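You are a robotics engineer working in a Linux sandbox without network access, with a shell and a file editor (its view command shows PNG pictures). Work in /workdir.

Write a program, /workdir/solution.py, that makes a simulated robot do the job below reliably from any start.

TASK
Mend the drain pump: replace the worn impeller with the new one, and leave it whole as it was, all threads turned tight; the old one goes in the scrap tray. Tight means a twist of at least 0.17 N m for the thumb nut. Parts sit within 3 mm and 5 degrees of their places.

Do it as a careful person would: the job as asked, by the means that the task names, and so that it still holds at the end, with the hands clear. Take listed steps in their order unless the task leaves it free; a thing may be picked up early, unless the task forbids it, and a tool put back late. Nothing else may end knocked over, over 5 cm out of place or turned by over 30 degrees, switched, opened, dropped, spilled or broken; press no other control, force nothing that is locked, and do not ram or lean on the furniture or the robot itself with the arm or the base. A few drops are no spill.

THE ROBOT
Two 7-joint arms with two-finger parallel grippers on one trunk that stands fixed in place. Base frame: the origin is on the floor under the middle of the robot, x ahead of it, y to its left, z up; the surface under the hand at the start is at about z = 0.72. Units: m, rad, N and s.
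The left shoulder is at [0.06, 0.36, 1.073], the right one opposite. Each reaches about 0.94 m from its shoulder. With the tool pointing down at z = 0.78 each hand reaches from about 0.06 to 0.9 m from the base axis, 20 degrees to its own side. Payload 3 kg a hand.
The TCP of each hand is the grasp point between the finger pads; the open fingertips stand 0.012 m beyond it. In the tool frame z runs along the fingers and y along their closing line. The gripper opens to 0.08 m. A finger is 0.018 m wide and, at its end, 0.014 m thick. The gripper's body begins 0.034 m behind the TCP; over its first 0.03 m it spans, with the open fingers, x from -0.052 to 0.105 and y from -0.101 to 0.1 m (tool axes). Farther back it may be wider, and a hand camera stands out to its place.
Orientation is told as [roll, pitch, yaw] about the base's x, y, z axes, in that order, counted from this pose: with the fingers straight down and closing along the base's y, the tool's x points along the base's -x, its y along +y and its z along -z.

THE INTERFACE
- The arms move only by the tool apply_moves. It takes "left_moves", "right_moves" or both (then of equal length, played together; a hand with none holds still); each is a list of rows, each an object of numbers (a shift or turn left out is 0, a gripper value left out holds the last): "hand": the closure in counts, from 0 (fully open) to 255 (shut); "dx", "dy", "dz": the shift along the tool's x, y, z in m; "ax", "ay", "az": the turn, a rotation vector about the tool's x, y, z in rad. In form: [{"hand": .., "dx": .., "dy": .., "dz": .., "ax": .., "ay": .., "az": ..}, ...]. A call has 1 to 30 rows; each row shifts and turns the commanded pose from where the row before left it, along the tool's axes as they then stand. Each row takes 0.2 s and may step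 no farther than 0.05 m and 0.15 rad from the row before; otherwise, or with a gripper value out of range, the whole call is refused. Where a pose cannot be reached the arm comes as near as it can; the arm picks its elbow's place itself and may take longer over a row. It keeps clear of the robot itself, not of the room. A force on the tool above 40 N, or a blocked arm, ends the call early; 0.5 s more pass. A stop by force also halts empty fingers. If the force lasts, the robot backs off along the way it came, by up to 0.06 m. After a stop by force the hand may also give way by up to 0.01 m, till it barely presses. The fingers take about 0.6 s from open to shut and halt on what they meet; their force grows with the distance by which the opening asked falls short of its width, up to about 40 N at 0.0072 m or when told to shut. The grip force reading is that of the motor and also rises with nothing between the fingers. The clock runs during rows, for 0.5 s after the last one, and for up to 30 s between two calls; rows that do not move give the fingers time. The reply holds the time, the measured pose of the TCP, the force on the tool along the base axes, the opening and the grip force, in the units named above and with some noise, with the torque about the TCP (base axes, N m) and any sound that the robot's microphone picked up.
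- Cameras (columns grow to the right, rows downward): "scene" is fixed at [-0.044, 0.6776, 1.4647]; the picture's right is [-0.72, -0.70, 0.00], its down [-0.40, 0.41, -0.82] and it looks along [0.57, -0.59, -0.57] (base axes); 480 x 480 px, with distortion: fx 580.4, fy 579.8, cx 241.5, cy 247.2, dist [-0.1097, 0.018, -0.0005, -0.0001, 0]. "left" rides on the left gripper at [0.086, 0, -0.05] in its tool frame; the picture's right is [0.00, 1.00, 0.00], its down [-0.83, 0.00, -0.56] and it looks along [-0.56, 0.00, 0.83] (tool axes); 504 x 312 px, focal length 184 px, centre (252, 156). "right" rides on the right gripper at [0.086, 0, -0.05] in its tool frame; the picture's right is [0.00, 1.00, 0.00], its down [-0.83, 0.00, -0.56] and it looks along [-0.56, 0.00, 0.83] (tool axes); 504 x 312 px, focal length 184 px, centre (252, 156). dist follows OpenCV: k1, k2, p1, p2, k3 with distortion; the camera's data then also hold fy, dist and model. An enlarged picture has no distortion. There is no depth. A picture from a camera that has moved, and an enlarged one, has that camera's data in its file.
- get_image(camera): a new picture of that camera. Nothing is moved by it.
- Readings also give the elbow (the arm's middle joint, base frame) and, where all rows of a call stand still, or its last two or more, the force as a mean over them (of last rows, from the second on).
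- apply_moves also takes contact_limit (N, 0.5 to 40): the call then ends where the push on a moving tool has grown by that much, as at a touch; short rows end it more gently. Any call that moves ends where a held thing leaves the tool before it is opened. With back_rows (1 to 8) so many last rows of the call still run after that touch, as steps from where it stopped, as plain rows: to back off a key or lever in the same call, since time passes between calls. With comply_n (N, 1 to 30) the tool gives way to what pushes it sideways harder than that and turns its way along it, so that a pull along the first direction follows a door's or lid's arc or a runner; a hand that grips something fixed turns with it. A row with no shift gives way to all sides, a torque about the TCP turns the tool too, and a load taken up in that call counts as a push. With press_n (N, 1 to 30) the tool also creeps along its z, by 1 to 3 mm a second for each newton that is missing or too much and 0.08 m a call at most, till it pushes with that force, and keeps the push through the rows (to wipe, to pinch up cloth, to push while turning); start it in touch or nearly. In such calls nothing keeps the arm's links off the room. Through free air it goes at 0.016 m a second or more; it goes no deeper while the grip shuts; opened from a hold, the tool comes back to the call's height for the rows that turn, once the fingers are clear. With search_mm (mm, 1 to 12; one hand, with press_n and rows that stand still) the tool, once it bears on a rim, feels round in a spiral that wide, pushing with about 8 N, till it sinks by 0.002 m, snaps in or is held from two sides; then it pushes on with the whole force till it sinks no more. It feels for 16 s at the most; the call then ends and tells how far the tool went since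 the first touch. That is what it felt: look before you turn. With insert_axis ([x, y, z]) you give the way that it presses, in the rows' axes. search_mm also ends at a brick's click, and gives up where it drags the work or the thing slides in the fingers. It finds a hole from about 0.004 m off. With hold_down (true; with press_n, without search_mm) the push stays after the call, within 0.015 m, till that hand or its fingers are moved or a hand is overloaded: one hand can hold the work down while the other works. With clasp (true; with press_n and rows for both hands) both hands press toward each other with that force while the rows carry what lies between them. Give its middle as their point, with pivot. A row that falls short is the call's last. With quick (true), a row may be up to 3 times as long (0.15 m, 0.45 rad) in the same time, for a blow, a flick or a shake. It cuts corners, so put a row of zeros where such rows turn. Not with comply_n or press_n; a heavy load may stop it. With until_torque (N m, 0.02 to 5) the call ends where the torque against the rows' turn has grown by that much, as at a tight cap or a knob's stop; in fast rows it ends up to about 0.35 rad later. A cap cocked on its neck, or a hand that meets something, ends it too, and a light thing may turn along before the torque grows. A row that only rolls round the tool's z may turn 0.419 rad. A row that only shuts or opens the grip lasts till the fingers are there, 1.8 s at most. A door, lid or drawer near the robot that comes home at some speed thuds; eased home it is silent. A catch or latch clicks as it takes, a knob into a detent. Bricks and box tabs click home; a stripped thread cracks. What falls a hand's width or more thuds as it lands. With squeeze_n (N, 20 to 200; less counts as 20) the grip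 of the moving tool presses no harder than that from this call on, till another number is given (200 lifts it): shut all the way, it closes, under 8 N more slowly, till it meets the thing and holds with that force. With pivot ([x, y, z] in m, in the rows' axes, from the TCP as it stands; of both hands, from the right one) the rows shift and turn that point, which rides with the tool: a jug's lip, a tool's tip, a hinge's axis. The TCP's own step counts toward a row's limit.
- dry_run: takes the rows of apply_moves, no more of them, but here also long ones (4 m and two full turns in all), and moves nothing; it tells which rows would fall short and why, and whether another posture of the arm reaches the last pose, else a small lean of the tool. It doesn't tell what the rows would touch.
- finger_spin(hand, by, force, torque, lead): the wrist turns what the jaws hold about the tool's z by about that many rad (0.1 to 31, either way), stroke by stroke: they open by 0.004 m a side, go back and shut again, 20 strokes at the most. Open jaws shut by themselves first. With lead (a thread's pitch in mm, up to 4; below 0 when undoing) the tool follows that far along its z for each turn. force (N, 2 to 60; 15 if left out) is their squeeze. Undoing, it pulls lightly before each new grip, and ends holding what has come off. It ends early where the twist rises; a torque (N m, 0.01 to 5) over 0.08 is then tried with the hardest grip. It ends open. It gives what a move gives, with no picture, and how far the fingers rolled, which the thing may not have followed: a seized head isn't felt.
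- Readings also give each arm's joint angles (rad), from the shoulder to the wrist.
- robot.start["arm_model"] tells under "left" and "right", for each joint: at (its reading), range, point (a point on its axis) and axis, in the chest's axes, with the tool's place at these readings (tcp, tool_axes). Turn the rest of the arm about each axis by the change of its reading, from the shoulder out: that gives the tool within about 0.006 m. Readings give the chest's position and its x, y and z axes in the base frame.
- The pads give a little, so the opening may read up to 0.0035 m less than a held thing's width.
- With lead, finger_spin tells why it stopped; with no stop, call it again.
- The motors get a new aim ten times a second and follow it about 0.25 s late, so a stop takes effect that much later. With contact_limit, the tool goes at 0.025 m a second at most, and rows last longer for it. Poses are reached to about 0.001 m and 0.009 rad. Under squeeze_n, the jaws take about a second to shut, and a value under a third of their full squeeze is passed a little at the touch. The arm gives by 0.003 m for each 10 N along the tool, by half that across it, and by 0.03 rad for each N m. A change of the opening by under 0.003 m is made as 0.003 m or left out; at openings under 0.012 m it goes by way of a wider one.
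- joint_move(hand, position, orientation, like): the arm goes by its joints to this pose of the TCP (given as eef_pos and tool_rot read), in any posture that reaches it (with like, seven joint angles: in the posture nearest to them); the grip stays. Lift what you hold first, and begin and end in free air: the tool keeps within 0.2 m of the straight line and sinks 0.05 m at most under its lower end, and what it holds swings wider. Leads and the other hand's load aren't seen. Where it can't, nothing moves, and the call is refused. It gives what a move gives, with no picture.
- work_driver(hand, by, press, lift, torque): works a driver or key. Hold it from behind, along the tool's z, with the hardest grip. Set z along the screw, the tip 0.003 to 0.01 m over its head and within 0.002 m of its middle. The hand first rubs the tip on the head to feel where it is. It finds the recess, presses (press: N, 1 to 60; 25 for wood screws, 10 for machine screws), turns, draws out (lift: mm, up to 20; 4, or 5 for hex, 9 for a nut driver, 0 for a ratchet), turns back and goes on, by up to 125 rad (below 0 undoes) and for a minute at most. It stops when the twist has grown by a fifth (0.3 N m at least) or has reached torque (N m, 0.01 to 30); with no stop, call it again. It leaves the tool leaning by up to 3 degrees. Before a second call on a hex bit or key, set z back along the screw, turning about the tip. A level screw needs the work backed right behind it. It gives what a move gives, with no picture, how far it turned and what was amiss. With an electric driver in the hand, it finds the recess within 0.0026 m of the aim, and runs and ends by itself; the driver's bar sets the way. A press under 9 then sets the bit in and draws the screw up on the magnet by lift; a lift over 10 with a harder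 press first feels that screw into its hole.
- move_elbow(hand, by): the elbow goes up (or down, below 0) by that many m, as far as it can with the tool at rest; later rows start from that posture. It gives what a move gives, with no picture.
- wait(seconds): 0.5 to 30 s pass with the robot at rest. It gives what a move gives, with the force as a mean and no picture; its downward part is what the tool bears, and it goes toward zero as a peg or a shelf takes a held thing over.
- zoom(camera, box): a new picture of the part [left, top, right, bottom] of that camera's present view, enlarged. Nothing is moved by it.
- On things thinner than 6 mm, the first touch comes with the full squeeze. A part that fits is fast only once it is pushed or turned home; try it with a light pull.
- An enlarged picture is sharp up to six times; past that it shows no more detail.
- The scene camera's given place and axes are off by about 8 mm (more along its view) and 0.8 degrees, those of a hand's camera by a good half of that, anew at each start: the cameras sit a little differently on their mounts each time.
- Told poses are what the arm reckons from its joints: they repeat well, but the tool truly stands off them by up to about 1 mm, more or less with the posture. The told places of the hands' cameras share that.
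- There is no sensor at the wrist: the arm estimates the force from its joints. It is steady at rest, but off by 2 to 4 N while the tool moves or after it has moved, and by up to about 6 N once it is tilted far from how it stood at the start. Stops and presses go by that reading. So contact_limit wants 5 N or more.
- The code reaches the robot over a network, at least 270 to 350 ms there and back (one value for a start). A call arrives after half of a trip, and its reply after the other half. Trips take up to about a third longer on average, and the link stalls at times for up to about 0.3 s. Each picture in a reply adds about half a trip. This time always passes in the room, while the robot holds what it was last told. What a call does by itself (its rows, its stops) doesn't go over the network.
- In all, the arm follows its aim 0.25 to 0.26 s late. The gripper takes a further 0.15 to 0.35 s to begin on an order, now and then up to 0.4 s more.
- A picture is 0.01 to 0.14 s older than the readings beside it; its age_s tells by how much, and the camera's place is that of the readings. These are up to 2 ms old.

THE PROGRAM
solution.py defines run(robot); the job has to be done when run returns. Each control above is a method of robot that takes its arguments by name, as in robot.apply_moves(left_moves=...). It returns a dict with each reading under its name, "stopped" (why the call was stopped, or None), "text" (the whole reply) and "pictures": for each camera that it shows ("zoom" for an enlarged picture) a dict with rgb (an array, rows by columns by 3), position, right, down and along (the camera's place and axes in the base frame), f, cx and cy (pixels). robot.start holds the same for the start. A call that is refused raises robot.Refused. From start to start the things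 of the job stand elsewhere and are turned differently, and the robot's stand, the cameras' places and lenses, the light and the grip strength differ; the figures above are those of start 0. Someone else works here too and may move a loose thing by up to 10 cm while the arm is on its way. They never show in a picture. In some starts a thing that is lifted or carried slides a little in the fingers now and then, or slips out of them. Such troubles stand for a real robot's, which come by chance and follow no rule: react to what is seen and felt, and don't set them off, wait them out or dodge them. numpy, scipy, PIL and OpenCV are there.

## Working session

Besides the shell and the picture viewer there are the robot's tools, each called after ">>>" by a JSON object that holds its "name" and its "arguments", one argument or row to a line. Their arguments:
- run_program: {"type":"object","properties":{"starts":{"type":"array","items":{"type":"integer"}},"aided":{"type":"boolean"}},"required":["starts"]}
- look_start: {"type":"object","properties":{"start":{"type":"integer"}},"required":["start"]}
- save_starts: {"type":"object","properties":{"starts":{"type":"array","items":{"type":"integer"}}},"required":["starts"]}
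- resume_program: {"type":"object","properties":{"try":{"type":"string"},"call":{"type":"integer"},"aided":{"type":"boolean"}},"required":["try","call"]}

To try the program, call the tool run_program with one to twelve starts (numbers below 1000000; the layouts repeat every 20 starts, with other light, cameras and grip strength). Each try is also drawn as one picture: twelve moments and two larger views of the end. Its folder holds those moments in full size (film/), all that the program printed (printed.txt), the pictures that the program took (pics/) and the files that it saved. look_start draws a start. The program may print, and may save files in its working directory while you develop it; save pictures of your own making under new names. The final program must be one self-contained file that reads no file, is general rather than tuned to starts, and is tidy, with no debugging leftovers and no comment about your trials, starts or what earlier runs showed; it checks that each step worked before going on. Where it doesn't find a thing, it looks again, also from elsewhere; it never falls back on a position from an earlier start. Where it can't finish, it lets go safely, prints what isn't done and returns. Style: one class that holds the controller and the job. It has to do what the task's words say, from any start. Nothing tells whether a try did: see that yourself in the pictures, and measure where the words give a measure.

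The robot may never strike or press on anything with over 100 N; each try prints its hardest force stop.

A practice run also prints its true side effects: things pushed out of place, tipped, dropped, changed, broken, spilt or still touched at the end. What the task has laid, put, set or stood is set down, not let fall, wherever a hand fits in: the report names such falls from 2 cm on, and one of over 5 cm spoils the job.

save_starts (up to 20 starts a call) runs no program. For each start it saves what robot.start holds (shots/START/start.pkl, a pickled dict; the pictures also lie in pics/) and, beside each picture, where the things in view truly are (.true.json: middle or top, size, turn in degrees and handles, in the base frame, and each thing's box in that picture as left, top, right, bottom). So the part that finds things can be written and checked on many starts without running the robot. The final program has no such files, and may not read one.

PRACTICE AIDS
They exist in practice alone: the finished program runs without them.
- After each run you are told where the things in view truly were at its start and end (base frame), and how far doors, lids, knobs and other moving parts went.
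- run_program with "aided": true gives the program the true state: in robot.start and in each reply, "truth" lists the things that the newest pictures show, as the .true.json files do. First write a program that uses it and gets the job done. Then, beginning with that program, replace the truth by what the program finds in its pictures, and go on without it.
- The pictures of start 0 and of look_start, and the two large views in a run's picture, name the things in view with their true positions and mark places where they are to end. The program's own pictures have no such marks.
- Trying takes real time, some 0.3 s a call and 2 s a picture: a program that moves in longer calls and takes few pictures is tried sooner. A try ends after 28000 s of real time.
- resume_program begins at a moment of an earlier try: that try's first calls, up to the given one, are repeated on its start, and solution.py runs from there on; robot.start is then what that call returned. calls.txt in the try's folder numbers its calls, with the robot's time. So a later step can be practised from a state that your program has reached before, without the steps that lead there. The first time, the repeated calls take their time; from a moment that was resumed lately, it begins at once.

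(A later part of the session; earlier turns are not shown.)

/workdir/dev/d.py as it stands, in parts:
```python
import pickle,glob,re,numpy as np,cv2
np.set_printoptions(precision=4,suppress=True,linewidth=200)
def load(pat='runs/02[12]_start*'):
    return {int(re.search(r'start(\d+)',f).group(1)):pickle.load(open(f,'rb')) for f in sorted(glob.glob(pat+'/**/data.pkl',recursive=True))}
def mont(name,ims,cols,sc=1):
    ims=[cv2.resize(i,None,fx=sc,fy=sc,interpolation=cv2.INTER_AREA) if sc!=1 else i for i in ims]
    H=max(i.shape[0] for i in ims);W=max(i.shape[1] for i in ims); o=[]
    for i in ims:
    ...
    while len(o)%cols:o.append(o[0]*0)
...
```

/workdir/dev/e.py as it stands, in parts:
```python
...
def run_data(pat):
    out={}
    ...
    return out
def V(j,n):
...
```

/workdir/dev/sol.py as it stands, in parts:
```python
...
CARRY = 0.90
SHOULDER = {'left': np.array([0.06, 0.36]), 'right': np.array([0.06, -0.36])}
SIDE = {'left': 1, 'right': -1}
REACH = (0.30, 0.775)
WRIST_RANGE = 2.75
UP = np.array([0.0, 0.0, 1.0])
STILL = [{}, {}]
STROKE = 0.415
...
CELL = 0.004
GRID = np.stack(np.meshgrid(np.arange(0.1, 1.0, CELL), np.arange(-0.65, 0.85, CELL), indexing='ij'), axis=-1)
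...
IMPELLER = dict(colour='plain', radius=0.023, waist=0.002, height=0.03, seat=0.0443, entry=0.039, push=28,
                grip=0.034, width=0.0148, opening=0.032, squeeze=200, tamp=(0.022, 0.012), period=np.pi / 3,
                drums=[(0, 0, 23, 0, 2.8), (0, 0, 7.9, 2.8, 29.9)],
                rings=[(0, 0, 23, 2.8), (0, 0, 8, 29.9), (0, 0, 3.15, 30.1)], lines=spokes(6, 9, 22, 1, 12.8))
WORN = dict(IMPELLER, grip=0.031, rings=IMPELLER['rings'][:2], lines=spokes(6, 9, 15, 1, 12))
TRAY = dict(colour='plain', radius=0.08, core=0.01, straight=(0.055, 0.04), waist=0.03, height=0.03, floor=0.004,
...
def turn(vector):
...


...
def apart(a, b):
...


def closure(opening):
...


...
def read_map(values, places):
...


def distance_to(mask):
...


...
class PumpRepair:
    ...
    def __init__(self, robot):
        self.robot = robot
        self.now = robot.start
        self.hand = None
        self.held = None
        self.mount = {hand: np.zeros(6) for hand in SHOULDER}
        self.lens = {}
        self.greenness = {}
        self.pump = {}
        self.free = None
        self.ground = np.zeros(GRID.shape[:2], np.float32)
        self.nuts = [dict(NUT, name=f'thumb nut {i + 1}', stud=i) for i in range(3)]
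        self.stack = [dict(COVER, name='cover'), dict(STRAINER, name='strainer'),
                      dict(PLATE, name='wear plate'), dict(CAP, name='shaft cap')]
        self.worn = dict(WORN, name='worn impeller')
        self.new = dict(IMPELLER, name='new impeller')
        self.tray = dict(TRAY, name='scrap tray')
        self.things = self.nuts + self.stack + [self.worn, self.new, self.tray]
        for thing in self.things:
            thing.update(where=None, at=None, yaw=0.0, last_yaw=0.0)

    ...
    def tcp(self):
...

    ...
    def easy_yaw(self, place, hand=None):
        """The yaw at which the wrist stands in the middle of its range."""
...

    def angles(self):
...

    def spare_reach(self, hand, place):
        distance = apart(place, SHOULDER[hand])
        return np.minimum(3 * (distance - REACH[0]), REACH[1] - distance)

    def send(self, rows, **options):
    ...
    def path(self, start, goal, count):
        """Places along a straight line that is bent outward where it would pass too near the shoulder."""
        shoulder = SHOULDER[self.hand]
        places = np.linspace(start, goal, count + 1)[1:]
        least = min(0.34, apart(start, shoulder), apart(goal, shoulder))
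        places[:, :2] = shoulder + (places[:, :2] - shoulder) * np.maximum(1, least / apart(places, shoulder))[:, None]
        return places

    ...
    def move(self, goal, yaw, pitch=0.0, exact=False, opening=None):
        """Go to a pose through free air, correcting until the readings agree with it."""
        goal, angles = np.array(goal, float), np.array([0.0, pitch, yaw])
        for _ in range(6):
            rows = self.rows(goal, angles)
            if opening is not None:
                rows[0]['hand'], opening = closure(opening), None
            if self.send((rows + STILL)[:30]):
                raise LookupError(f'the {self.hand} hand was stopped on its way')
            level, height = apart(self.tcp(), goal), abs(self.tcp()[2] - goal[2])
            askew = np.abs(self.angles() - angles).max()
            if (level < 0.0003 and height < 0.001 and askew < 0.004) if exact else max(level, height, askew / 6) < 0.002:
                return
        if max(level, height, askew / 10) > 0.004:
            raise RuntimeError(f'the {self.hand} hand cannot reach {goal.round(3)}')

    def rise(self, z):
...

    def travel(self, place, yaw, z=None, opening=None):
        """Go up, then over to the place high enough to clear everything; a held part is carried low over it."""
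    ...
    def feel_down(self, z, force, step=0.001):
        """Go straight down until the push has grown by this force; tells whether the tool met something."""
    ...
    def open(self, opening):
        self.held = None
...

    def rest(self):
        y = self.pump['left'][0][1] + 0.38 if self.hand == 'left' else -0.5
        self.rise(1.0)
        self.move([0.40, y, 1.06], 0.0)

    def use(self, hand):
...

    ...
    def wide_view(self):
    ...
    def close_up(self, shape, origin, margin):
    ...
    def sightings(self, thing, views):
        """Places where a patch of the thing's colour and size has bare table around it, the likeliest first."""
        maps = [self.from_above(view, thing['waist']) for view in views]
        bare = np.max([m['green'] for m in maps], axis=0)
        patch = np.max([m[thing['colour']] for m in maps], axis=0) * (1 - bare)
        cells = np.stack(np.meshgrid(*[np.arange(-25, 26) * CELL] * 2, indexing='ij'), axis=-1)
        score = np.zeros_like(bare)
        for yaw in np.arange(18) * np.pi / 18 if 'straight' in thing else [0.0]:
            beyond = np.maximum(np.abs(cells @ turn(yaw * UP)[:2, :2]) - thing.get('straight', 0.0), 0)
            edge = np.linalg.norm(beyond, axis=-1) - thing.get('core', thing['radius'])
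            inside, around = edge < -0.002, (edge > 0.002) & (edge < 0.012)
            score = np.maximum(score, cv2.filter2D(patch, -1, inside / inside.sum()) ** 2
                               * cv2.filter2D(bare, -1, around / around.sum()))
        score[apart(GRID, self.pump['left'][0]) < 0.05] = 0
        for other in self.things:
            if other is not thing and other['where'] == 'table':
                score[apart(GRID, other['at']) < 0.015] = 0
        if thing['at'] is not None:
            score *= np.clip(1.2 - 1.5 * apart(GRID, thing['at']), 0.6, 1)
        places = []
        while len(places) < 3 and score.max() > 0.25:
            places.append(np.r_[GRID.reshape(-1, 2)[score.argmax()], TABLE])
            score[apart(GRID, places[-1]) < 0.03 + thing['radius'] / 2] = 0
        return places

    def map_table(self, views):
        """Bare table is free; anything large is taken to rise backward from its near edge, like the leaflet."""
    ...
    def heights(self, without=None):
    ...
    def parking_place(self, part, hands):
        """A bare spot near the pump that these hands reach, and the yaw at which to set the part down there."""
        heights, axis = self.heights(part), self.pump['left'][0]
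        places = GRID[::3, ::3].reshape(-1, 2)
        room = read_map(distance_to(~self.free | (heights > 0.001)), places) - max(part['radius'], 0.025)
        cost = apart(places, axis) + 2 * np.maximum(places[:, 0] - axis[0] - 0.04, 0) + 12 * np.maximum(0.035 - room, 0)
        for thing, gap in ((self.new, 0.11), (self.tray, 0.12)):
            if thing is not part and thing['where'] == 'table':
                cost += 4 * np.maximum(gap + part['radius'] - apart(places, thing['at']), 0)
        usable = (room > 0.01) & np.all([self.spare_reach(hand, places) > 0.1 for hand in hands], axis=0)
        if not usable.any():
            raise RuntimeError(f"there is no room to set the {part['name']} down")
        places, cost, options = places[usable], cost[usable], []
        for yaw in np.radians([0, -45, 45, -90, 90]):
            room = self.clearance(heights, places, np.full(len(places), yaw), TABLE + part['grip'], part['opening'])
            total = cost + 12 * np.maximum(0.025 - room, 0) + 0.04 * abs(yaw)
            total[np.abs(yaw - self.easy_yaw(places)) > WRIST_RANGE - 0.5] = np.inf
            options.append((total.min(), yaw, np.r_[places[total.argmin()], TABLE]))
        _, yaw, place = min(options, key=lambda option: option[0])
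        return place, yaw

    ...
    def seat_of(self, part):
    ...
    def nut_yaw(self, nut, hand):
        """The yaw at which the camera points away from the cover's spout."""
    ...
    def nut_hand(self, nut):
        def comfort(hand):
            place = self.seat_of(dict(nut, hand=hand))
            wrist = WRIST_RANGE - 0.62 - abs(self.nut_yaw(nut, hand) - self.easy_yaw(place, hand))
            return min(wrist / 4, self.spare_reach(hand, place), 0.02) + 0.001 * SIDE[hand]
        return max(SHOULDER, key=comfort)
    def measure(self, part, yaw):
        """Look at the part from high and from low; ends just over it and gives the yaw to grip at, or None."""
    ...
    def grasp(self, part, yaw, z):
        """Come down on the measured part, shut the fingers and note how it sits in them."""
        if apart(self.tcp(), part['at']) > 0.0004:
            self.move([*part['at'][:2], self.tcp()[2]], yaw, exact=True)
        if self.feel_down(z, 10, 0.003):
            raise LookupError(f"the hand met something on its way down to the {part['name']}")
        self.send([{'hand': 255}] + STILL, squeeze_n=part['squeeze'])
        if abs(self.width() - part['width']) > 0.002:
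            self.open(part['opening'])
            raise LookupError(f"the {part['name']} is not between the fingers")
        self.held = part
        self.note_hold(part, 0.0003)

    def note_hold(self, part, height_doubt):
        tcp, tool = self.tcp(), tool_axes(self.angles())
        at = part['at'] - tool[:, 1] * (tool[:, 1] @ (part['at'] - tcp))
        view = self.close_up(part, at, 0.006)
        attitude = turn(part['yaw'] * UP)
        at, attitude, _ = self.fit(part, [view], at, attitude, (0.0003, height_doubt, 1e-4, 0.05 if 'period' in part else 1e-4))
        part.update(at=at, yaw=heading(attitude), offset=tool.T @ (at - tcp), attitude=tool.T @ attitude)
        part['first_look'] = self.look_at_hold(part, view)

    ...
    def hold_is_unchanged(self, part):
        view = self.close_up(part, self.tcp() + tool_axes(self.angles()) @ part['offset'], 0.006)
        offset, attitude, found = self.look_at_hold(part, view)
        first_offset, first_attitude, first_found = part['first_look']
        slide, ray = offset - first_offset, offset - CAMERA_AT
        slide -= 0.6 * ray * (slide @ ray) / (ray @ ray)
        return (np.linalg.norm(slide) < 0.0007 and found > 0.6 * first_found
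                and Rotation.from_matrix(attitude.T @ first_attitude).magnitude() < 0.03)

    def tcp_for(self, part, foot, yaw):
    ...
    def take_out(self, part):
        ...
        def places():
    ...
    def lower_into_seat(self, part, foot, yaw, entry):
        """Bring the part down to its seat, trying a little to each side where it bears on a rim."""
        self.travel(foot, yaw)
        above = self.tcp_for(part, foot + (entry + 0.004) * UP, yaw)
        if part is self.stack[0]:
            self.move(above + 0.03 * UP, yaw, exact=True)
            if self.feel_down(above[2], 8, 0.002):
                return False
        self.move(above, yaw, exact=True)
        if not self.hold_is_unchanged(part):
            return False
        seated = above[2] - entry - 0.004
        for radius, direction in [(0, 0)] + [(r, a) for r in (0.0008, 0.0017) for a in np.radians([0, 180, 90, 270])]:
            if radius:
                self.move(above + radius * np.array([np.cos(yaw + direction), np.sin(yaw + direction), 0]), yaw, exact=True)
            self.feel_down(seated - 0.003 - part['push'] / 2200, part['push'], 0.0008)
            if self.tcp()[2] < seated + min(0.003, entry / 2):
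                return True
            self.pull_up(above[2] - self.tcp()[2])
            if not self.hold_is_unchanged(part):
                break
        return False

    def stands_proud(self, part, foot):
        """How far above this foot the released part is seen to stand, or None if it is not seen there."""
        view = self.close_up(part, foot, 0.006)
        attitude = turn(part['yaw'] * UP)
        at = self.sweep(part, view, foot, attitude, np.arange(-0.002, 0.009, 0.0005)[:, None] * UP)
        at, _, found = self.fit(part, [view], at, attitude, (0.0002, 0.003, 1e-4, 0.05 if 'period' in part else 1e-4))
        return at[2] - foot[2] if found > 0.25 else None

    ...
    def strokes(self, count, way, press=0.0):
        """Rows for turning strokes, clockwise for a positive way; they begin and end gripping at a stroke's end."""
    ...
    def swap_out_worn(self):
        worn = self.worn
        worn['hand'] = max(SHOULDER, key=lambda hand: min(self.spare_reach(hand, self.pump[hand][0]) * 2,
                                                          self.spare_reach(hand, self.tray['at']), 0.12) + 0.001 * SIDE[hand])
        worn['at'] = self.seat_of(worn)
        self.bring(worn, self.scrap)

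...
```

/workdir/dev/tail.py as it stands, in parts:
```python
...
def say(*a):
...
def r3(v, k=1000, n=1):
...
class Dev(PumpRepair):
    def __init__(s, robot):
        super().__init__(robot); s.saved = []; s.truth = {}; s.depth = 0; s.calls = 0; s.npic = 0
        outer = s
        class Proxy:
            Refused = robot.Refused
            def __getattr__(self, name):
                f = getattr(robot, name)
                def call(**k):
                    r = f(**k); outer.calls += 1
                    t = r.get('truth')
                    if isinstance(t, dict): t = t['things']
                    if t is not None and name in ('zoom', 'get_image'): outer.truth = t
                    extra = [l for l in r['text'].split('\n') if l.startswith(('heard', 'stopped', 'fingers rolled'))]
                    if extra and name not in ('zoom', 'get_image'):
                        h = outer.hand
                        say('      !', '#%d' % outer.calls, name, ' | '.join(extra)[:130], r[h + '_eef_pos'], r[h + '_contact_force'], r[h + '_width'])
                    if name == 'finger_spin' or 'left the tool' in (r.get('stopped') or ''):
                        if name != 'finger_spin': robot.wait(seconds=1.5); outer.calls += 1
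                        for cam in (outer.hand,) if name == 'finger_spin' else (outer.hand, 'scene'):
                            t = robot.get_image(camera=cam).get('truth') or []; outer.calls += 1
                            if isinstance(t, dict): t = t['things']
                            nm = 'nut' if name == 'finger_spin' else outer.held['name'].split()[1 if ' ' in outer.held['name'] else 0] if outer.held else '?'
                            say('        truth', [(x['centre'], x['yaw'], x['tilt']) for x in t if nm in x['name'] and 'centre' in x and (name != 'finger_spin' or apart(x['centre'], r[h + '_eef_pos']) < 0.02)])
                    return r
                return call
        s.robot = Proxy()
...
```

```bash
cd /workdir; grep -h "changed by" runs/025_start5/log.txt | tail -22 | sed 's/apply_moves stopped in \(row [0-9]*\).*lin/\1/' | head -22; grep -h "feel_down.* 28, " runs/025_start5/log.txt | cut -c1-150; echo; grep -h "feel_down.*0\.78[0-9]*, 28, " runs/025_start*/log.txt | cut -c1-150 | grep -v "w 0.015 " ; sed -n 550,560p runs/025_start1/calls.txt; grep -B4 -A3 "blocked" runs/025_start1/log.txt | cut -c1-220; grep -B3 -A2 "feel_down.* 10, 0.003\] -> True" runs/025_start8/log.txt | cut -c1-220
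```

```text
      ! #94 row 17 [0.2559, 0.0577, 0.7383] [-0.7, 0.2, -0.9] 0.0238
      ! #150 row 16 [0.281, -0.0147, 0.7375] [0.1, 0.6, -0.6] 0.0243
      ! #210 apply_moves stopped in row 18 (right hand): the force on the tool changed by as much as was asked; the commanded pose now lies on the row's li [0.256, 0.2025, 0.7377] [-0.4, 0.3, -0.1] 0.0243
      ! #232 row 18 [0.4013, 0.3093, 0.7618] [-3.7, -0.1, 0.1] 0.05
      ! #249 row 18 [0.3054, -0.086, 0.7669] [0.0, 0.3, 0.2] 0.0147
      ! #269 row 18 [0.3883, 0.454, 0.7446] [-1.2, -0.4, 1.9] 0.0312
      ! #294 row 18 [0.2433, -0.1457, 0.7362] [-0.2, -0.4, 0.9] 0.0163
      ! #312 row 18 [0.4488, -0.0824, 0.755] [-1.4, -0.7, -0.9] 0.0147
      ! #335 row 12 [0.3922, 0.1306, 0.8294] [-1.0, 0.8, -2.0] 0.015
      ! #342 row 18 [0.5087, 0.1898, 0.7537] [-0.4, -0.1, 0.9] 0.015
      ! #374 row 15 [0.3918, 0.1308, 0.8203] [1.9, -1.3, -7.9] 0.015
      ! #381 row 19 [0.5088, 0.1898, 0.7538] [0.3, -1.6, 0.4] 0.015
      ! #409 row 17 [0.5087, 0.19, 0.7547] [-0.3, 0.1, 0.4] 0.015
      ! #437 row 13 [0.392, 0.1305, 0.8264] [-0.8, 0.9, -2.5] 0.015
      ! #444 row 19 [0.5078, 0.1902, 0.7532] [-1.4, -0.8, 1.5] 0.015
      ! #465 row 13 [0.3919, 0.1306, 0.8259] [-1.2, 1.5, -2.4] 0.015
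      ! #472 row 20 [0.5088, 0.1902, 0.7537] [0.2, -1.2, 0.0] 0.015
      ! #504 row 12 [0.3918, 0.1304, 0.8272] [-1.9, -0.6, -0.4] 0.015
      ! #511 row 19 [0.5096, 0.189, 0.7538] [-0.8, -0.4, 0.5] 0.015
      ! #537 row 13 [0.3926, 0.1302, 0.8284] [-0.5, 1.1, 1.2] 0.015
      ! #544 row 19 [0.5085, 0.1891, 0.7546] [0.3, 0.4, -0.1] 0.015
    feel_down left [0.7823, 28, 0.0008] -> True tcp [392.1, 130.6, 829.4] yaw 16.2 F [2.9, 0.8, -1.8] w 0.015 g 31.9 
    feel_down left [0.7825, 28, 0.0008] -> True tcp [391.8, 130.8, 820.3] yaw 15.3 F [0.4, -0.8, -8.8] w 0.015 g 32.0 
    feel_down left [0.7821, 28, 0.0008] -> True tcp [392.0, 130.4, 826.4] yaw 15.8 F [1.1, 2.5, -3.9] w 0.015 g 32.0 
    feel_down left [0.7829, 28, 0.0008] -> True tcp [391.9, 130.6, 826.0] yaw 15.9 F [0.7, 3.6, -3.0] w 0.015 g 32.0 
    feel_down left [0.7825, 28, 0.0008] -> True tcp [391.7, 130.4, 827.3] yaw 15.4 F [2.1, -0.7, -3.2] w 0.015 g 32.2 
    feel_down left [0.7833, 28, 0.0008] -> True tcp [392.5, 130.3, 828.5] yaw 16.4 F [3.3, 0.8, -0.6] w 0.015 g 31.7 

    feel_down left [0.7828, 28, 0.0008] -> True tcp [390.6, 129.6, 797.3] yaw -15.8 F [2.2, -1.0, 1.8] w 0.0148 g 39.9 
    feel_down left [0.7826, 28, 0.0008] -> True tcp [391.2, 79.8, 796.8] yaw 14.4 F [1.9, 2.2, -3.2] w 0.0148 g 44.9 
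    feel_down left [0.7829, 28, 0.0008] -> True tcp [389.6, 129.3, 796.4] yaw 14.7 F [-2.5, 0.8, -0.7] w 0.0146 g 36.5 
    feel_down left [0.7834, 28, 0.0008] -> True tcp [441.0, 229.8, 796.8] yaw -15.1 F [0.6, -1.9, 1.3] w 0.0144 g 42.0 
    feel_down left [0.7827, 28, 0.0008] -> True tcp [442.0, 129.9, 794.8] yaw 13.7 F [-1.4, 1.0, -1.0] w 0.0146 g 38.3 
    feel_down left [0.782, 28, 0.0008] -> True tcp [441.4, 80.3, 797.1] yaw -15.9 F [-0.5, 1.5, -0.2] w 0.0146 g 38.0 
    feel_down left [0.7828, 28, 0.0008] -> True tcp [392.6, 179.1, 828.6] yaw -15.0 F [2.1, -2.2, 1.1] w 0.0146 g 35.3 
    feel_down left [0.7828, 28, 0.0008] -> True tcp [393.1, 179.1, 825.9] yaw -14.9 F [4.3, -4.1, -4.0] w 0.0148 g 34.8 
    feel_down left [0.7828, 28, 0.0008] -> True tcp [391.3, 179.6, 794.4] yaw -14.5 F [5.0, -3.6, -0.5] w 0.0146 g 34.9 
    feel_down left [0.7828, 28, 0.0008] -> True tcp [439.7, 30.0, 797.3] yaw -15.1 F [1.1, -4.9, 0.5] w 0.0147 g 38.8 
550 1506.7 s apply_moves
551 1516.9 s apply_moves
552 1526.9 s apply_moves
553 1537.4 s apply_moves
554 1548.6 s apply_moves
555 1550.5 s apply_moves
556 1553.0 s apply_moves
557 1556.5 s apply_moves
558 1559.2 s apply_moves
559 1564.6 s apply_moves
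560 1565.1 s zoom
      ! #533 apply_moves stopped in row 15 (left hand): the force on the tool changed by as much as was asked; the commanded pose now lies on the row's lin [0.3598, 0.1312, 0.8168] [-1.6, 1.2, -0.5] 0.0236
    feel_down left [0.8105, 6, 0.0008] -> True tcp [359.8, 131.2, 816.8] yaw -95.9 F [-1.7, 1.3, -0.5] w 0.0236 g 27.3 
    screw_on left ['thumb nut 2'] -> True tcp [359.9, 131.8, 814.7] yaw -96.1 F [1.9, 1.9, -0.6] w 0.0377 g 0.0 
== refit thumb nut 3 t 1550.5 #555
      ! #557 apply_moves stopped in row 10 (left hand): the arm was blocked; the commanded pose is now the measured one [0.3993, 0.3581, 1.0427] [0.1, 0.6, 1.5] 0.0377
    travel right [[0.2571, 0.1545, 0.72], 0.0, 0.9, 0.038] -> None tcp [256.5, 153.6, 899.4] yaw 0.0 F [-1.0, -3.3, -1.0] w 0.0376 g 0.0 
      fit measure pic 80 #560 [257.4, 154.3, 719.9] d [0.35, -0.21, -0.1] yaw -96.5 lean 0.0 q 0.97 [([0.258, 0.154, 0.729], -69.0, 0)]
      fit measure pic 81 #567 [257.1, 154.2, 720.9] d [-0.28, -0.03, 0.94] yaw -96.5 lean 0.0 q 0.97 [([0.258, 0.154, 0.729], -69.0, 0)]
      fit measure pic 43 #310 [390.1, 180.0, 764.0] d [0.08, 0.01, -0.11] yaw -30.6 lean 0.0 q 0.84 [([0.39, 0.18, 0.779], -90.0, 0)]
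      fit measure pic 44 #318 [390.1, 180.1, 764.1] d [-0.0, 0.03, -0.16] yaw -30.3 lean 0.0 q 0.70 [([0.39, 0.18, 0.779], -90.0, 0)]
      ! #319 apply_moves stopped in row 11 (left hand): the force on the tool changed by as much as was asked; the commanded pose now lies on the row's lin [0.3902, 0.1798, 0.7958] [0.0, -0.1, 0.4] 0.0322
    feel_down left [0.7951, 10, 0.003] -> True tcp [390.2, 179.8, 795.8] yaw 14.3 F [-0.3, 0.3, 0.4] w 0.0322 g 0.0 
    travel left [[0.3901, 0.1801, 0.7641], 0.0, 0.9351, 0.032] -> None tcp [389.3, 180.0, 935.4] yaw -0.1 F [-0.3, 0.9, 1.5] w 0.0322 g 0.0 
      fit measure pic 45 #323 [389.9, 179.9, 763.9] d [-0.29, -0.15, -0.22] yaw 0.0 lean 0.0 q 0.84 [([0.39, 0.18, 0.779], -90.0, 0)]
```

```bash
cd /workdir/dev; cp sol.py sol_v2.py; python - <<'EOF'
s=open('sol.py').read()
def rep(a,b,n=1):
    global s
    assert s.count(a)==n,(a,s.count(a)); s=s.replace(a,b)
rep("grip=0.034, width=0.0148, opening=0.032","grip=0.034, width=0.0148, opening=0.027")
rep("WORN = dict(IMPELLER, grip=0.031,","WORN = dict(IMPELLER, grip=0.032,")
rep("REACH = (0.30, 0.775)","REACH = (0.31, 0.775)")
rep("""        distance = apart(place, SHOULDER[hand])
        return np.minimum(3 * (distance - REACH[0]), REACH[1] - distance)
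""","""        distance, other = apart(place, SHOULDER[hand]), apart(place, SHOULDER[hand] * [1, -1])
        return np.min([distance - REACH[0], REACH[1] - distance, other - 0.19], axis=0)
""")
rep("least = min(0.34, apart","least = min(0.38, apart")
rep("""            if self.send((rows + STILL)[:30]):
""","""            caution = {'contact_limit': 12} if goal[2] < min(self.tcp()[2] - 0.005, 0.96) else {}
            if self.send((rows + STILL)[:30], **caution):
""")
rep("""        y = self.pump['left'][0][1] + 0.38 if self.hand == 'left' else -0.5
        self.rise(1.0)
        self.move([0.40, y, 1.06], 0.0)
""","""        self.travel(np.array([0.42, 0.58 * SIDE[self.hand]]), 0.0, 1.02)
""")
rep("""        score[apart(GRID, self.pump['left'][0]) < 0.05] = 0
""","""        score[(apart(GRID, self.pump['left'][0]) < 0.06) | (self.ground > 0.04)] = 0
""")
rep("""        usable = (room > 0.01) & np.all([self.spare_reach(hand, places) > 0.1 for hand in hands], axis=0)
""","""        awkward = (np.max([self.spare_reach(hand, GRID) for hand in SHOULDER], axis=0) < 0) | (self.ground > 0.08)
        cost += 4 * np.maximum(0.12 - read_map(distance_to(awkward), places), 0)
        cost += 3 * np.maximum(0.1 - self.spare_reach(self.hand, places), 0)
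        usable = (room > 0.01) & np.all([self.spare_reach(hand, places) > 0.03 for hand in hands], axis=0)
""")
rep("apart(places, axis) + 2 * np.maximum(places[:, 0] - axis[0] - 0.04, 0) + 12","apart(places, axis) + 12")
rep("min(self.spare_reach(hand, self.pump[hand][0]) * 2,","min(self.spare_reach(hand, self.pump[hand][0]) * 4,")
rep("return min(wrist / 4, self.spare_reach(hand, place), 0.02) + 0.001 * SIDE[hand]","return min(wrist / 4, 3 * self.spare_reach(hand, place), 0.02) + 0.001 * SIDE[hand]")
rep("""            if self.tcp()[2] < seated + min(0.003, entry / 2):
""","""            if self.tcp()[2] < seated + max(0.003, entry - 0.005):
""")
rep("""        self.open(part['opening'])
        for _ in range(3):
            self.move(foot + (part['height'] + 0.022) * UP, yaw)
            proud = self.stands_proud(part, foot)
            if proud is not None and proud < 0.001:
                return True
            if 'tamp' in part:
                opening, height = part['tamp']
                self.move(self.tcp(), yaw, opening=opening)
                self.feel_down(foot[2] + height + 0.012 - 0.014, 30)
                self.move(foot + (part['height'] + 0.022) * UP, yaw, opening=part['opening'])
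        raise RuntimeError(f"the {part['name']} does not go home")
""","""        proud = max(self.tcp()[2] - self.tcp_for(part, foot, yaw)[2], 0)
        self.open(part['opening'])
        for force in (30, 34, 37, None):
            self.move(foot + (proud + part['height'] + 0.022) * UP, yaw, opening=part['opening'])
            proud = self.stands_proud(part, foot)
            if proud is not None and proud < 0.001:
                return True
            if proud is None or force is None or 'tamp' not in part:
                break
            opening, height = part['tamp']
            self.move(self.tcp(), yaw, opening=opening, exact=True)
            self.feel_down(foot[2] + height + 0.012 - force / 2200, force)
        raise LookupError(f"the {part['name']} did not go home")
""")
rep("""np.arange(-0.002, 0.009, 0.0005)[:, None] * UP)""","""np.arange(-0.002, part['entry'], 0.0005)[:, None] * UP)""")
rep("""        view = self.close_up(part, foot, 0.006)
        attitude = turn(part['yaw'] * UP)""","""        view = self.close_up(dict(part, height=self.tcp()[2] - foot[2] - 0.02), foot, 0.006)
        attitude = turn(part['yaw'] * UP)""")
rep("return at[2] - foot[2] if found > 0.25 else None","return at[2] - foot[2] if found > 0.38 else None")
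rep("""                and Rotation.from_matrix(attitude.T @ first_attitude).magnitude() < 0.03)""","""                and np.linalg.norm(attitude[:, 2] - first_attitude[:, 2]) < 0.03)""")
open('sol.py','w').write(s)
EOF
cat > t3.py <<'EOF'
from e import *
import sys
J=run_data('02[45]_*'); ims=[]; seen=set()
for key,j in J.items():
    s=int(key.split('start')[1])
    if s in seen: continue
    seen.add(s); vs=[V(j,n) for n in sorted(j.V) if n<19 and j.V[n]['f']<200]; j.map_table(vs)
    for part in j.nuts+j.stack+[j.worn]:
        part['hand']=j.nut_hand(part) if 'stud' in part else 'left'; part.update(where='pump',at=j.seat_of(part))
    out=[]
    for th in (j.tray,j.new):
        pl=j.sightings(th,vs); out.append(len(pl)); th.update(where='table',at=pl[0])
    for p in j.nuts+j.stack:
        j.hand=p['hand']; p['where']='hand'; pl,y=j.parking_place(p,[j.hand]); p.update(where='table',at=pl,last_yaw=y,yaw=y)
    print(s,out,''.join(n['hand'][0] for n in j.nuts),end='; ')
    H=j.heights(); un=np.max([j.spare_reach(h,GRID) for h in SHOULDER],0)<0; ul=j.spare_reach('left',GRID)<0
    im=np.dstack([np.clip(H/0.15,0,1)*200+(H>0)*55,j.free*110,un*140+ul*70]).astype(np.uint8)
    for p in j.nuts+j.stack:
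        c=((p['at'][:2]-GRID[0,0])/CELL)[::-1]; cv2.line(im,tuple(c.astype(int)),tuple((c-10*np.array([np.sin(p['last_yaw']),np.cos(p['last_yaw'])])).astype(int)),(255,255,255))
    im=np.ascontiguousarray(im[::-1,::-1]); cv2.putText(im,str(s),(3,14),0,0.5,(255,255,0),1); ims.append(im)
mont('a',ims,4)
t=j.V[30]['truth'][0]; print(t)
EOF
python t3.py
```

```text
0 [3, 3] llr; 12 [3, 3] llr; 13 [3, 3] llr; 7 [3, 3] llr; 1 [3, 3] llr; 10 [3, 3] llr; 11 [3, 3] rlr; 14 [3, 3] llr; 2 [3, 3] llr; 3 [3, 3] llr; 4 [3, 3] llr; 5 [3, 3] llr; 6 [3, 3] llr; 8 [3, 3] llr; 9 [3, 3] llr; {'name': 'new impeller', 'centre': [0.352, -0.087, 0.735], 'size': [0.046, 0.046, 0.03], 'yaw': -52.0, 'tilt': 0, 'foot_top_z': [0.72, 0.75]}
```

View /workdir/view/a.png

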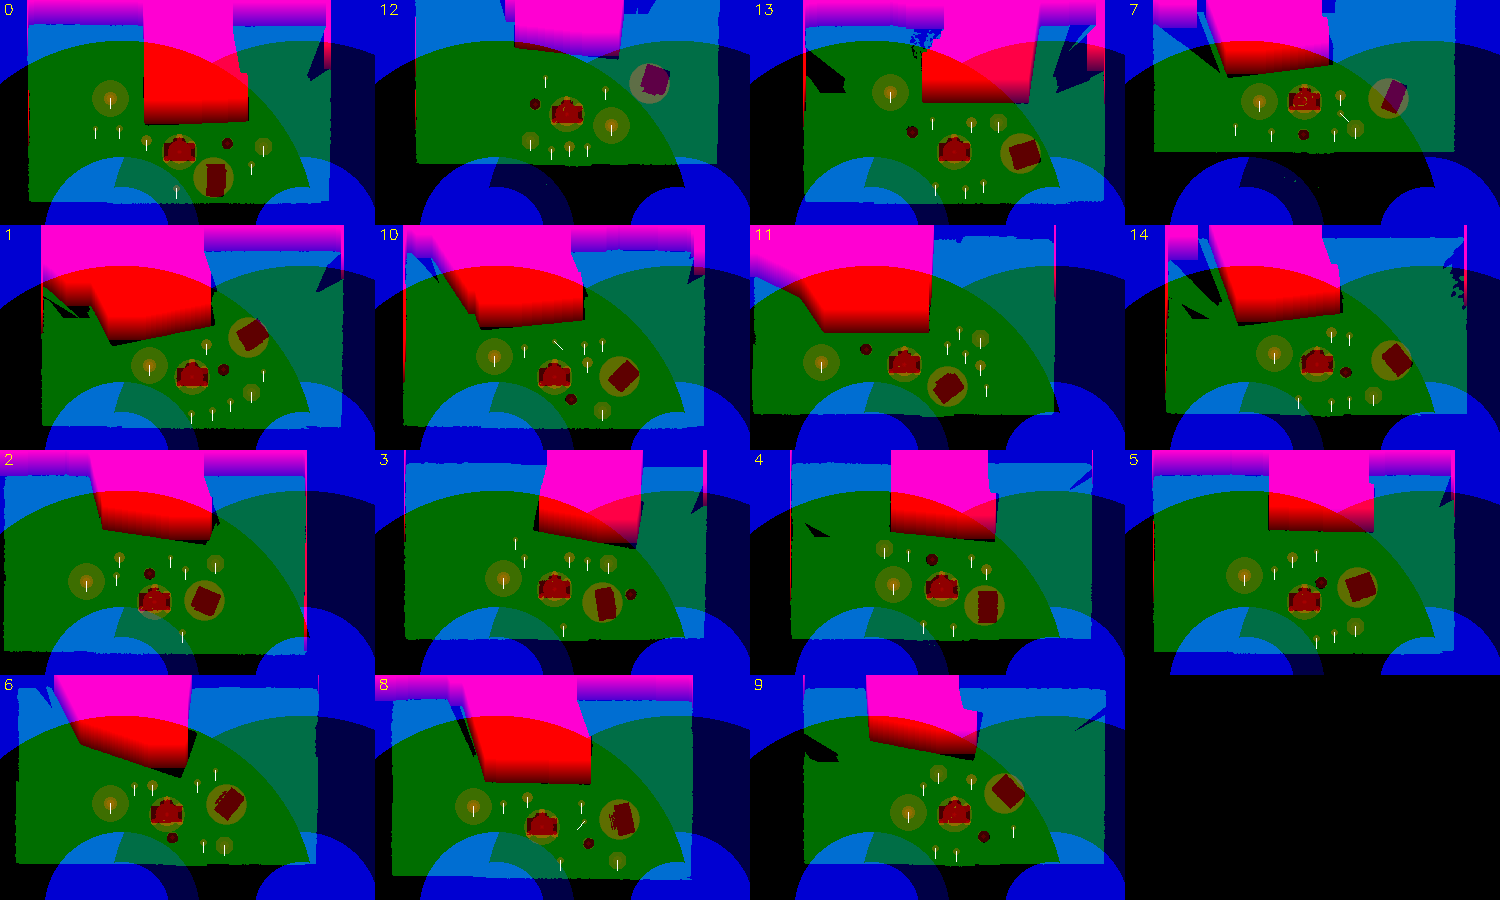

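```bash
cd /workdir/dev; cat > x1.py <<'EOF'

import os, re
START = int(re.findall(r'start(\d+)', os.getcwd())[-1]) if 'start' in os.getcwd() else None
class Exp(Dev):
    def nutyaw(s, nut):
        s.robot.get_image(camera=s.hand)
        return [t['yaw'] for t in s.truth if 'nut' in t['name'] and apart(t['centre'], nut['at']) < 0.01]
    def torque_test(s, nut):
        s.use(nut['hand']); yaw = s.measure(nut, s.nut_yaw(nut, s.hand)); foot = nut['at'].copy(); foot[2] = 0.792; P = foot + 0.0235 * UP
        s.feel_down(P[2], 10, 0.003)
        def L(tag): say('  X', nut['name'], s.hand, tag, s.nutyaw(nut), 'g', s.now[s.hand + '_gripper_force'], 'T', s.now[s.hand + '_wrist_torque'][2], (s.now['stopped'] or '')[:40])
        def at(y): s.open(0.034); s.move(P, y, exact=True)
        def spin(**k): at(yaw + 0.4); s.now = s.robot.finger_spin(hand=s.hand, by=0.8, lead=1.0, **k); L('spin %s' % k)
        def loosen(): at(yaw + 1.5 * STROKE); s.send(s.strokes(1, -1) + STILL, squeeze_n=200); L('loosened')
        L('start'); loosen()
        spin(force=3); spin(force=3)
        for q in (0.17, 0.25, 0.36): spin(force=60, torque=q)
        loosen(); at(yaw - 1.5 * STROKE)
        for n, q in ((2, 20), (3, 20), (1, 30), (1, 200), (2, 200)):
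            s.send(s.strokes(n, 1) + STILL, squeeze_n=q); L('strokes %d %d' % (n, q))
        loosen()
        for q in (0.17, 0.17, 0.3, 0.3):
            at(yaw + 0.6); s.send([{'hand': 255}] + STILL, squeeze_n=200); s.send([{'az': 0.05}] * 24 + STILL, until_torque=q); L('until %.2f turned %.0f' % (q, np.degrees(yaw + 0.6 - s.angles()[2])))
        s.open(0.038); s.move(foot + 0.04 * UP, yaw); s.rise(CARRY)
    def drop_test(s, part):
        if part is s.worn: part['at'] = s.seat_of(part)
        s.take_out(part)
        place, yaw = s.parking_place(part, {s.hand}); start = s.tcp(); d = s.rng.uniform(0.004, 0.085 if 'stud' not in part else 0.035)
        way = (place - start) * [1, 1, 0]; way /= np.linalg.norm(way)
        if 'stud' in part:
            a = s.rng.uniform(0, 6.28); way = np.array([np.cos(a), np.sin(a), 0])
        s.travel(start + 0.001 * way, s.angles()[2]); z = s.tcp()[2]
        if 'stud' in part and apart(start + d * way, s.pump['left'][0]) < 0.052: z = 0.888; s.rise(z)
        rows = s.rows(np.r_[(start + (d + 0.012) * way)[:2], z], s.angles()); k = max(len(rows) - 4, 0); rows[k]['hand'] = closure(part['opening'])
        s.held = None; s.now = s.robot.apply_moves(**{s.hand + '_moves': rows + STILL}); s.robot.wait(seconds=3); here = s.tcp(); s.open(0.08)
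        key = part['name'].split()[1] if ' ' in part['name'] else part['name']; key = 'worn' if part is s.worn else key; T = None; first = s.npic + 1
        def get():
            c = [t for t in s.truth if key in t['name'] and 'centre' in t and not any(apart(t['centre'], o['at']) < 0.004 for o in s.nuts if o is not part and 'stud' in part)]
            return min(c, key=lambda t: apart(t['centre'], here)) if c else None
        easy = s.easy_yaw(here)
        for z, sw in ((0.98, 0.8), (0.98, -1.3), (0.98, 2.4)):
            s.move([*here[:2], z], easy + sw * SIDE[s.hand]); s.wide_view(); T = get() or T
        if T:
            c = np.array(T['centre']); part['at'] = np.r_[c[:2], T['foot_top_z'][0]]
            if s.spare_reach(s.hand, c) > 0 and read_map(s.ground, c[None])[0] < 0.02:
                for z, sw in ((0.92, 2.0), (0.92, 0.0), (0.92, -2.0)):
                    s.move([*c[:2], z], s.easy_yaw(c) + sw * SIDE[s.hand]); s.close_up(dict(radius=part['radius'], height=part['height']), part['at'], 0.015); s.wide_view()
        s.saved[first - 1]['drop'] = dict(name=part['name'], truth=T, pics=list(range(first, s.npic + 1)), here=here)
        say('  D', part['name'], 'off %.0f' % (d * 1000), T and (r3(np.array(T['centre']) - s.pump['left'][0], n=0), 'r %.0f' % (1000 * apart(T['centre'], s.pump['left'][0])), 'from drop %.0f' % (1000 * apart(T['centre'], here)), T['yaw'], T['tilt'], T['foot_top_z']))
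        part['where'] = 'table' if T else 'gone'
        if T and 'stud' not in part and T['foot_top_z'][0] > 0.74: raise RuntimeError('on the pump')
    def steps(s):
        s.rng = np.random.default_rng(int(1e6 * abs(s.now['left_eef_pos'][0] + s.now['right_eef_pos'][1]) + s.now['pictures']['left']['rgb'].sum()))
        first = [('survey', s.survey, ())]
        if MODE == 'torque': return first + [('t', s.torque_test, (n,)) for n in s.nuts]
        s.worn['hand'] = 'left'
        return first + [('d', s.drop_test, (p,)) for p in s.nuts + s.stack + [s.worn]]
Dev = Exp
EOF
cd ..; (cat dev/sol.py dev/tail.py dev/x1.py; echo "MODE='torque'") > solution.py; sed -i 's/super().__init__(robot); s.saved/PumpRepair.__init__(s, robot); s.saved/' solution.py
```

```text
(no output)
```

>>> {"name": "run_program", "arguments": {
  "starts": [5,10,11],
  "aided": true
}}

```text
start 5: the program ran to its end; ended at 986 s after 429 calls; force stops 1, the hardest at 43 N; side effects: none; picture: runs/026_start5/film.png
truly, at the start (base frame, m): new impeller middle [0.466, 0.063, 0.735], turned -14.0 degrees; yellow strainer middle [0.39, 0.13, 0.809], turned -90.0 degrees; grey pump cover middle [0.405, 0.13, 0.822], turned -90.0 degrees; thumb nut middle [0.45, 0.13, 0.801], turned -90.0 degrees; thumb nut middle [0.36, 0.182, 0.801], turned -90.0 degrees; thumb nut middle [0.36, 0.078, 0.801], turned -90.0 degrees; scrap tray top [0.448, -0.083, 0.724], turned -72.0 degrees; scrap tray middle [0.448, -0.083, 0.735], turned -72.0 degrees
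truly, at the end (base frame, m): new impeller middle [0.466, 0.063, 0.735], turned -14.0 degrees; yellow strainer middle [0.39, 0.13, 0.809], turned -90.0 degrees; grey pump cover middle [0.405, 0.131, 0.822], turned -90.0 degrees; thumb nut middle [0.45, 0.13, 0.801], turned -139.0 degrees; thumb nut middle [0.36, 0.182, 0.801], turned -137.0 degrees; thumb nut middle [0.36, 0.078, 0.801], turned -157.0 degrees; scrap tray top [0.448, -0.083, 0.724], turned -72.0 degrees
The pump is mended.

start 10: the program ran to its end; ended at 991 s after 428 calls; force stops 0; side effects: none; picture: runs/026_start10/film.png
truly, at the start (base frame, m): new impeller middle [0.301, 0.065, 0.735], turned 147.0 degrees; yellow strainer middle [0.39, 0.13, 0.809], turned -90.0 degrees; grey pump cover middle [0.405, 0.13, 0.822], turned -90.0 degrees; thumb nut middle [0.45, 0.13, 0.801], turned -90.0 degrees; thumb nut middle [0.36, 0.182, 0.801], turned -90.0 degrees; thumb nut middle [0.36, 0.078, 0.801], turned -90.0 degrees; scrap tray top [0.394, -0.13, 0.724], turned -44.0 degrees; pump leaflet middle [0.69, 0.224, 0.853], turned -84.0 degrees; scrap tray middle [0.394, -0.13, 0.735], turned -44.0 degrees
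truly, at the end (base frame, m): new impeller middle [0.301, 0.065, 0.735], turned 147.0 degrees; yellow strainer middle [0.39, 0.13, 0.809], turned -90.0 degrees; grey pump cover middle [0.405, 0.131, 0.822], turned -90.0 degrees; thumb nut middle [0.45, 0.13, 0.801], turned -137.0 degrees; thumb nut middle [0.36, 0.182, 0.801], turned -145.0 degrees; thumb nut middle [0.36, 0.078, 0.801], turned -132.0 degrees; scrap tray top [0.394, -0.13, 0.724], turned -44.0 degrees
The pump is mended.

start 11: the program ran to its end; ended at 986 s after 421 calls; force stops 0; side effects: none; picture: runs/026_start11/film.png
truly, at the start (base frame, m): new impeller middle [0.499, 0.382, 0.735], turned 57.0 degrees; yellow strainer middle [0.44, 0.23, 0.809], turned -90.0 degrees; grey pump cover middle [0.455, 0.23, 0.822], turned -90.0 degrees; thumb nut middle [0.5, 0.23, 0.801], turned -90.0 degrees; thumb nut middle [0.41, 0.282, 0.801], turned -90.0 degrees; thumb nut middle [0.41, 0.178, 0.801], turned -90.0 degrees; scrap tray top [0.351, 0.057, 0.724], turned 127.0 degrees; scrap tray middle [0.351, 0.057, 0.735], turned 127.0 degrees; pump leaflet middle [0.659, 0.339, 0.853], turned -90.0 degrees
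truly, at the end (base frame, m): new impeller middle [0.499, 0.382, 0.735], turned 57.0 degrees; yellow strainer middle [0.44, 0.23, 0.809], turned -90.0 degrees; grey pump cover middle [0.455, 0.231, 0.822], turned -90.0 degrees; thumb nut middle [0.5, 0.23, 0.801], turned -162.0 degrees; thumb nut middle [0.41, 0.282, 0.801], turned -136.0 degrees; thumb nut middle [0.41, 0.178, 0.801], turned -132.0 degrees; scrap tray top [0.351, 0.057, 0.724], turned 127.0 degrees; pump leaflet middle [0.659, 0.339, 0.853], turned -90.0 degrees
The pump is mended.
```

```bash
cd /workdir; for s in 5 10 11; do echo "# $s"; grep "  X" runs/026_start$s/log.txt | sed "s/  X thumb nut //; s/'//g; s/force: /f/; s/torque: /t/; s/the twist at the wrist rose to the torqu/*/; s/stopped in row.*/*/; s/left/l/; s/right/r/; s/ T [-0-9.]*//; s/\.0\]/]/" | awk '{k=$1; $1=""; $2=""; if(k!=p) printf "\n nut %s:",k; printf "%s;",$0; p=k} END{print ""}'; done
```

```text
# 5

 nut 1:  start [-90] g 0.0;  loosened [-18] g 32.1;  spin {f3} [-64] g 0.1;  spin {f3} [-98] g 0.1;  spin {f60, t0.17} [-114] g 0.1 *;  spin {f60, t0.25} [-156] g 0.0;  spin {f60, t0.36} [-172] g 0.0 *;  loosened [-102] g 31.3;  strokes 2 20 [-157] g 18.5;  strokes 3 20 [-164] g 19.0;  strokes 1 30 [164] g 32.0;  strokes 1 200 [164] g 32.4;  strokes 2 200 [162] g 31.9;  loosened [-133] g 31.8;  until 0.17 turned 2 [-133] g 32.1 *;  until 0.17 turned 1 [-132] g 32.5 *;  until 0.30 turned 10 [-140] g 31.6 *;  until 0.30 turned 8 [-140] g 31.7 *;
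 nut 2:  start [-90] g 0.0;  loosened [-90] g 31.5 *;  spin {f3} [-123] g 0.1;  spin {f3} [-122] g 0.1 it turns too hard, or the strokes slip,;  spin {f60, t0.17} [-122] g 0.0 *;  spin {f60, t0.25} [-118] g 0.1 *;  spin {f60, t0.36} [-154] g 0.3;  loosened [-100] g 32.1;  strokes 2 20 [-139] g 16.9;  strokes 3 20 [-144] g 19.4;  strokes 1 30 [-176] g 32.3;  strokes 1 200 [-177] g 31.7;  strokes 2 200 [-178] g 32.5;  loosened [-131] g 32.0;  until 0.17 turned 1 [-131] g 31.6 *;  until 0.17 turned 1 [-132] g 32.1 *;  until 0.30 turned 3 [-133] g 32.1 *;  until 0.30 turned 7 [-137] g 31.6 *;
 nut 3:  start [-90] g 0.1;  loosened [-18] g 31.7;  spin {f3} [-65] g 0.1;  spin {f3} [-97] g 0.1;  spin {f60, t0.17} [-99] g 0.1 *;  spin {f60, t0.25} [-134] g 0.0;  spin {f60, t0.36} [-154] g 0.0;  loosened [-101] g 32.4;  strokes 2 20 [-133] g 16.8;  strokes 3 20 [-137] g 17.3;  strokes 1 30 [-166] g 32.1;  strokes 1 200 [-166] g 32.0;  strokes 2 200 [-169] g 32.0;  loosened [-102] g 31.5;  until 0.17 turned 2 [-103] g 32.6 *;  until 0.17 turned 3 [-104] g 31.8 *;  until 0.30 turned 61 [-157] g 32.1 *;  until 0.30 turned 2 [-157] g 31.7 *;
# 10

 nut 1:  start [-90] g 0.1;  loosened [-18] g 37.2;  spin {f3} [-65] g 0.0;  spin {f3} [-97] g 0.1;  spin {f60, t0.17} [-120] g 0.0 *;  spin {f60, t0.25} [-151] g 0.1 *;  spin {f60, t0.36} [-177] g 0.0 *;  loosened [-105] g 37.4;  strokes 2 20 [-141] g 17.1;  strokes 3 20 [-149] g 18.5;  strokes 1 30 [-176] g 26.8;  strokes 1 200 [157] g 36.6;  strokes 2 200 [157] g 37.4;  loosened [-133] g 37.2;  until 0.17 turned 1 [-132] g 37.0 *;  until 0.17 turned 1 [-132] g 37.0 *;  until 0.30 turned 6 [-137] g 37.0 *;  until 0.30 turned 6 [-137] g 36.6 *;
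 nut 2:  start [-90] g 0.1;  loosened [-18] g 37.1;  spin {f3} [-64] g 0.1;  spin {f3} [-96] g 0.1;  spin {f60, t0.17} [-109] g 0.0 *;  spin {f60, t0.25} [-136] g 0.1 *;  spin {f60, t0.36} [-166] g 0.0;  loosened [-100] g 37.0;  strokes 2 20 [-131] g 19.6;  strokes 3 20 [-137] g 18.2;  strokes 1 30 [-168] g 28.0;  strokes 1 200 [176] g 37.0;  strokes 2 200 [174] g 36.7;  loosened [-133] g 37.1;  until 0.17 turned 1 [-132] g 37.5 *;  until 0.17 turned 1 [-132] g 36.4 *;  until 0.30 turned 12 [-141] g 37.1 *;  until 0.30 turned 16 [-145] g 36.8 *;
 nut 3:  start [-90] g 0.1;  loosened [-19] g 37.3;  spin {f3} [-64] g 0.0;  spin {f3} [-93] g 0.1;  spin {f60, t0.17} [-88] g 0.0 *;  spin {f60, t0.25} [-122] g 0.1 *;  spin {f60, t0.36} [-153] g 0.0;  loosened [-99] g 36.8;  strokes 2 20 [-118] g 18.2;  strokes 3 20 [-124] g 18.8;  strokes 1 30 [-151] g 30.5;  strokes 1 200 [-170] g 37.3;  strokes 2 200 [-170] g 36.9;  loosened [-102] g 36.9;  until 0.17 turned 19 [-120] g 37.3 *;  until 0.17 turned 1 [-121] g 36.6 *;  until 0.30 turned 6 [-127] g 37.1 *;  until 0.30 turned 3 [-132] g 37.2 *;
# 11

 nut 1:  start [-90] g 0.1;  loosened [-18] g 41.9;  spin {f3} [-64] g 0.1;  spin {f3} [-97] g 0.2;  spin {f60, t0.17} [-120] g 0.1 *;  spin {f60, t0.25} [-145] g 0.2 *;  spin {f60, t0.36} [-171] g 0.1 *;  loosened [-100] g 41.7;  strokes 2 20 [-157] g 19.3;  strokes 3 20 [-159] g 18.8;  strokes 1 30 [-174] g 24.0;  strokes 1 200 [153] g 41.8;  strokes 2 200 [153] g 42.1;  loosened [-163] g 41.4;  until 0.17 turned 1 [-162] g 41.6 *;  until 0.17 turned 1 [-161] g 42.2 *;  until 0.30 turned 2 [-162] g 41.9 *;  until 0.30 turned 2 [-163] g 42.1 *;
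 nut 2:  start [-90] g 0.1;  loosened [-19] g 41.8;  spin {f3} [-65] g 0.0;  spin {f3} [-93] g 0.1;  spin {f60, t0.17} [-88] g 0.1 *;  spin {f60, t0.25} [-114] g 0.0 *;  spin {f60, t0.36} [-146] g 0.0 *;  loosened [-74] g 42.1;  strokes 2 20 [-121] g 17.7;  strokes 3 20 [-123] g 19.0;  strokes 1 30 [-137] g 24.0;  strokes 1 200 [-177] g 42.6;  strokes 2 200 [-177] g 42.2;  loosened [-132] g 42.2;  until 0.17 turned 1 [-132] g 42.0 *;  until 0.17 turned 1 [-132] g 41.8 *;  until 0.30 turned 3 [-133] g 42.2 *;  until 0.30 turned 7 [-136] g 42.2 *;
 nut 3:  start [-90] g 0.0;  loosened [-18] g 41.9;  spin {f3} [-64] g 0.1;  spin {f3} [-93] g 0.2;  spin {f60, t0.17} [-93] g 0.1 *;  spin {f60, t0.25} [-117] g 0.0 *;  spin {f60, t0.36} [-153] g 0.1;  loosened [-100] g 41.6;  strokes 2 20 [-120] g 18.4;  strokes 3 20 [-121] g 17.6;  strokes 1 30 [-135] g 22.9;  strokes 1 200 [-170] g 42.3;  strokes 2 200 [-170] g 42.1;  loosened [-103] g 42.5;  until 0.17 turned 1 [-102] g 42.1 *;  until 0.17 turned 1 [-102] g 41.7 *;  until 0.30 turned 16 [-116] g 42.1 *;  until 0.30 turned 33 [-132] g 42.1 *;
```

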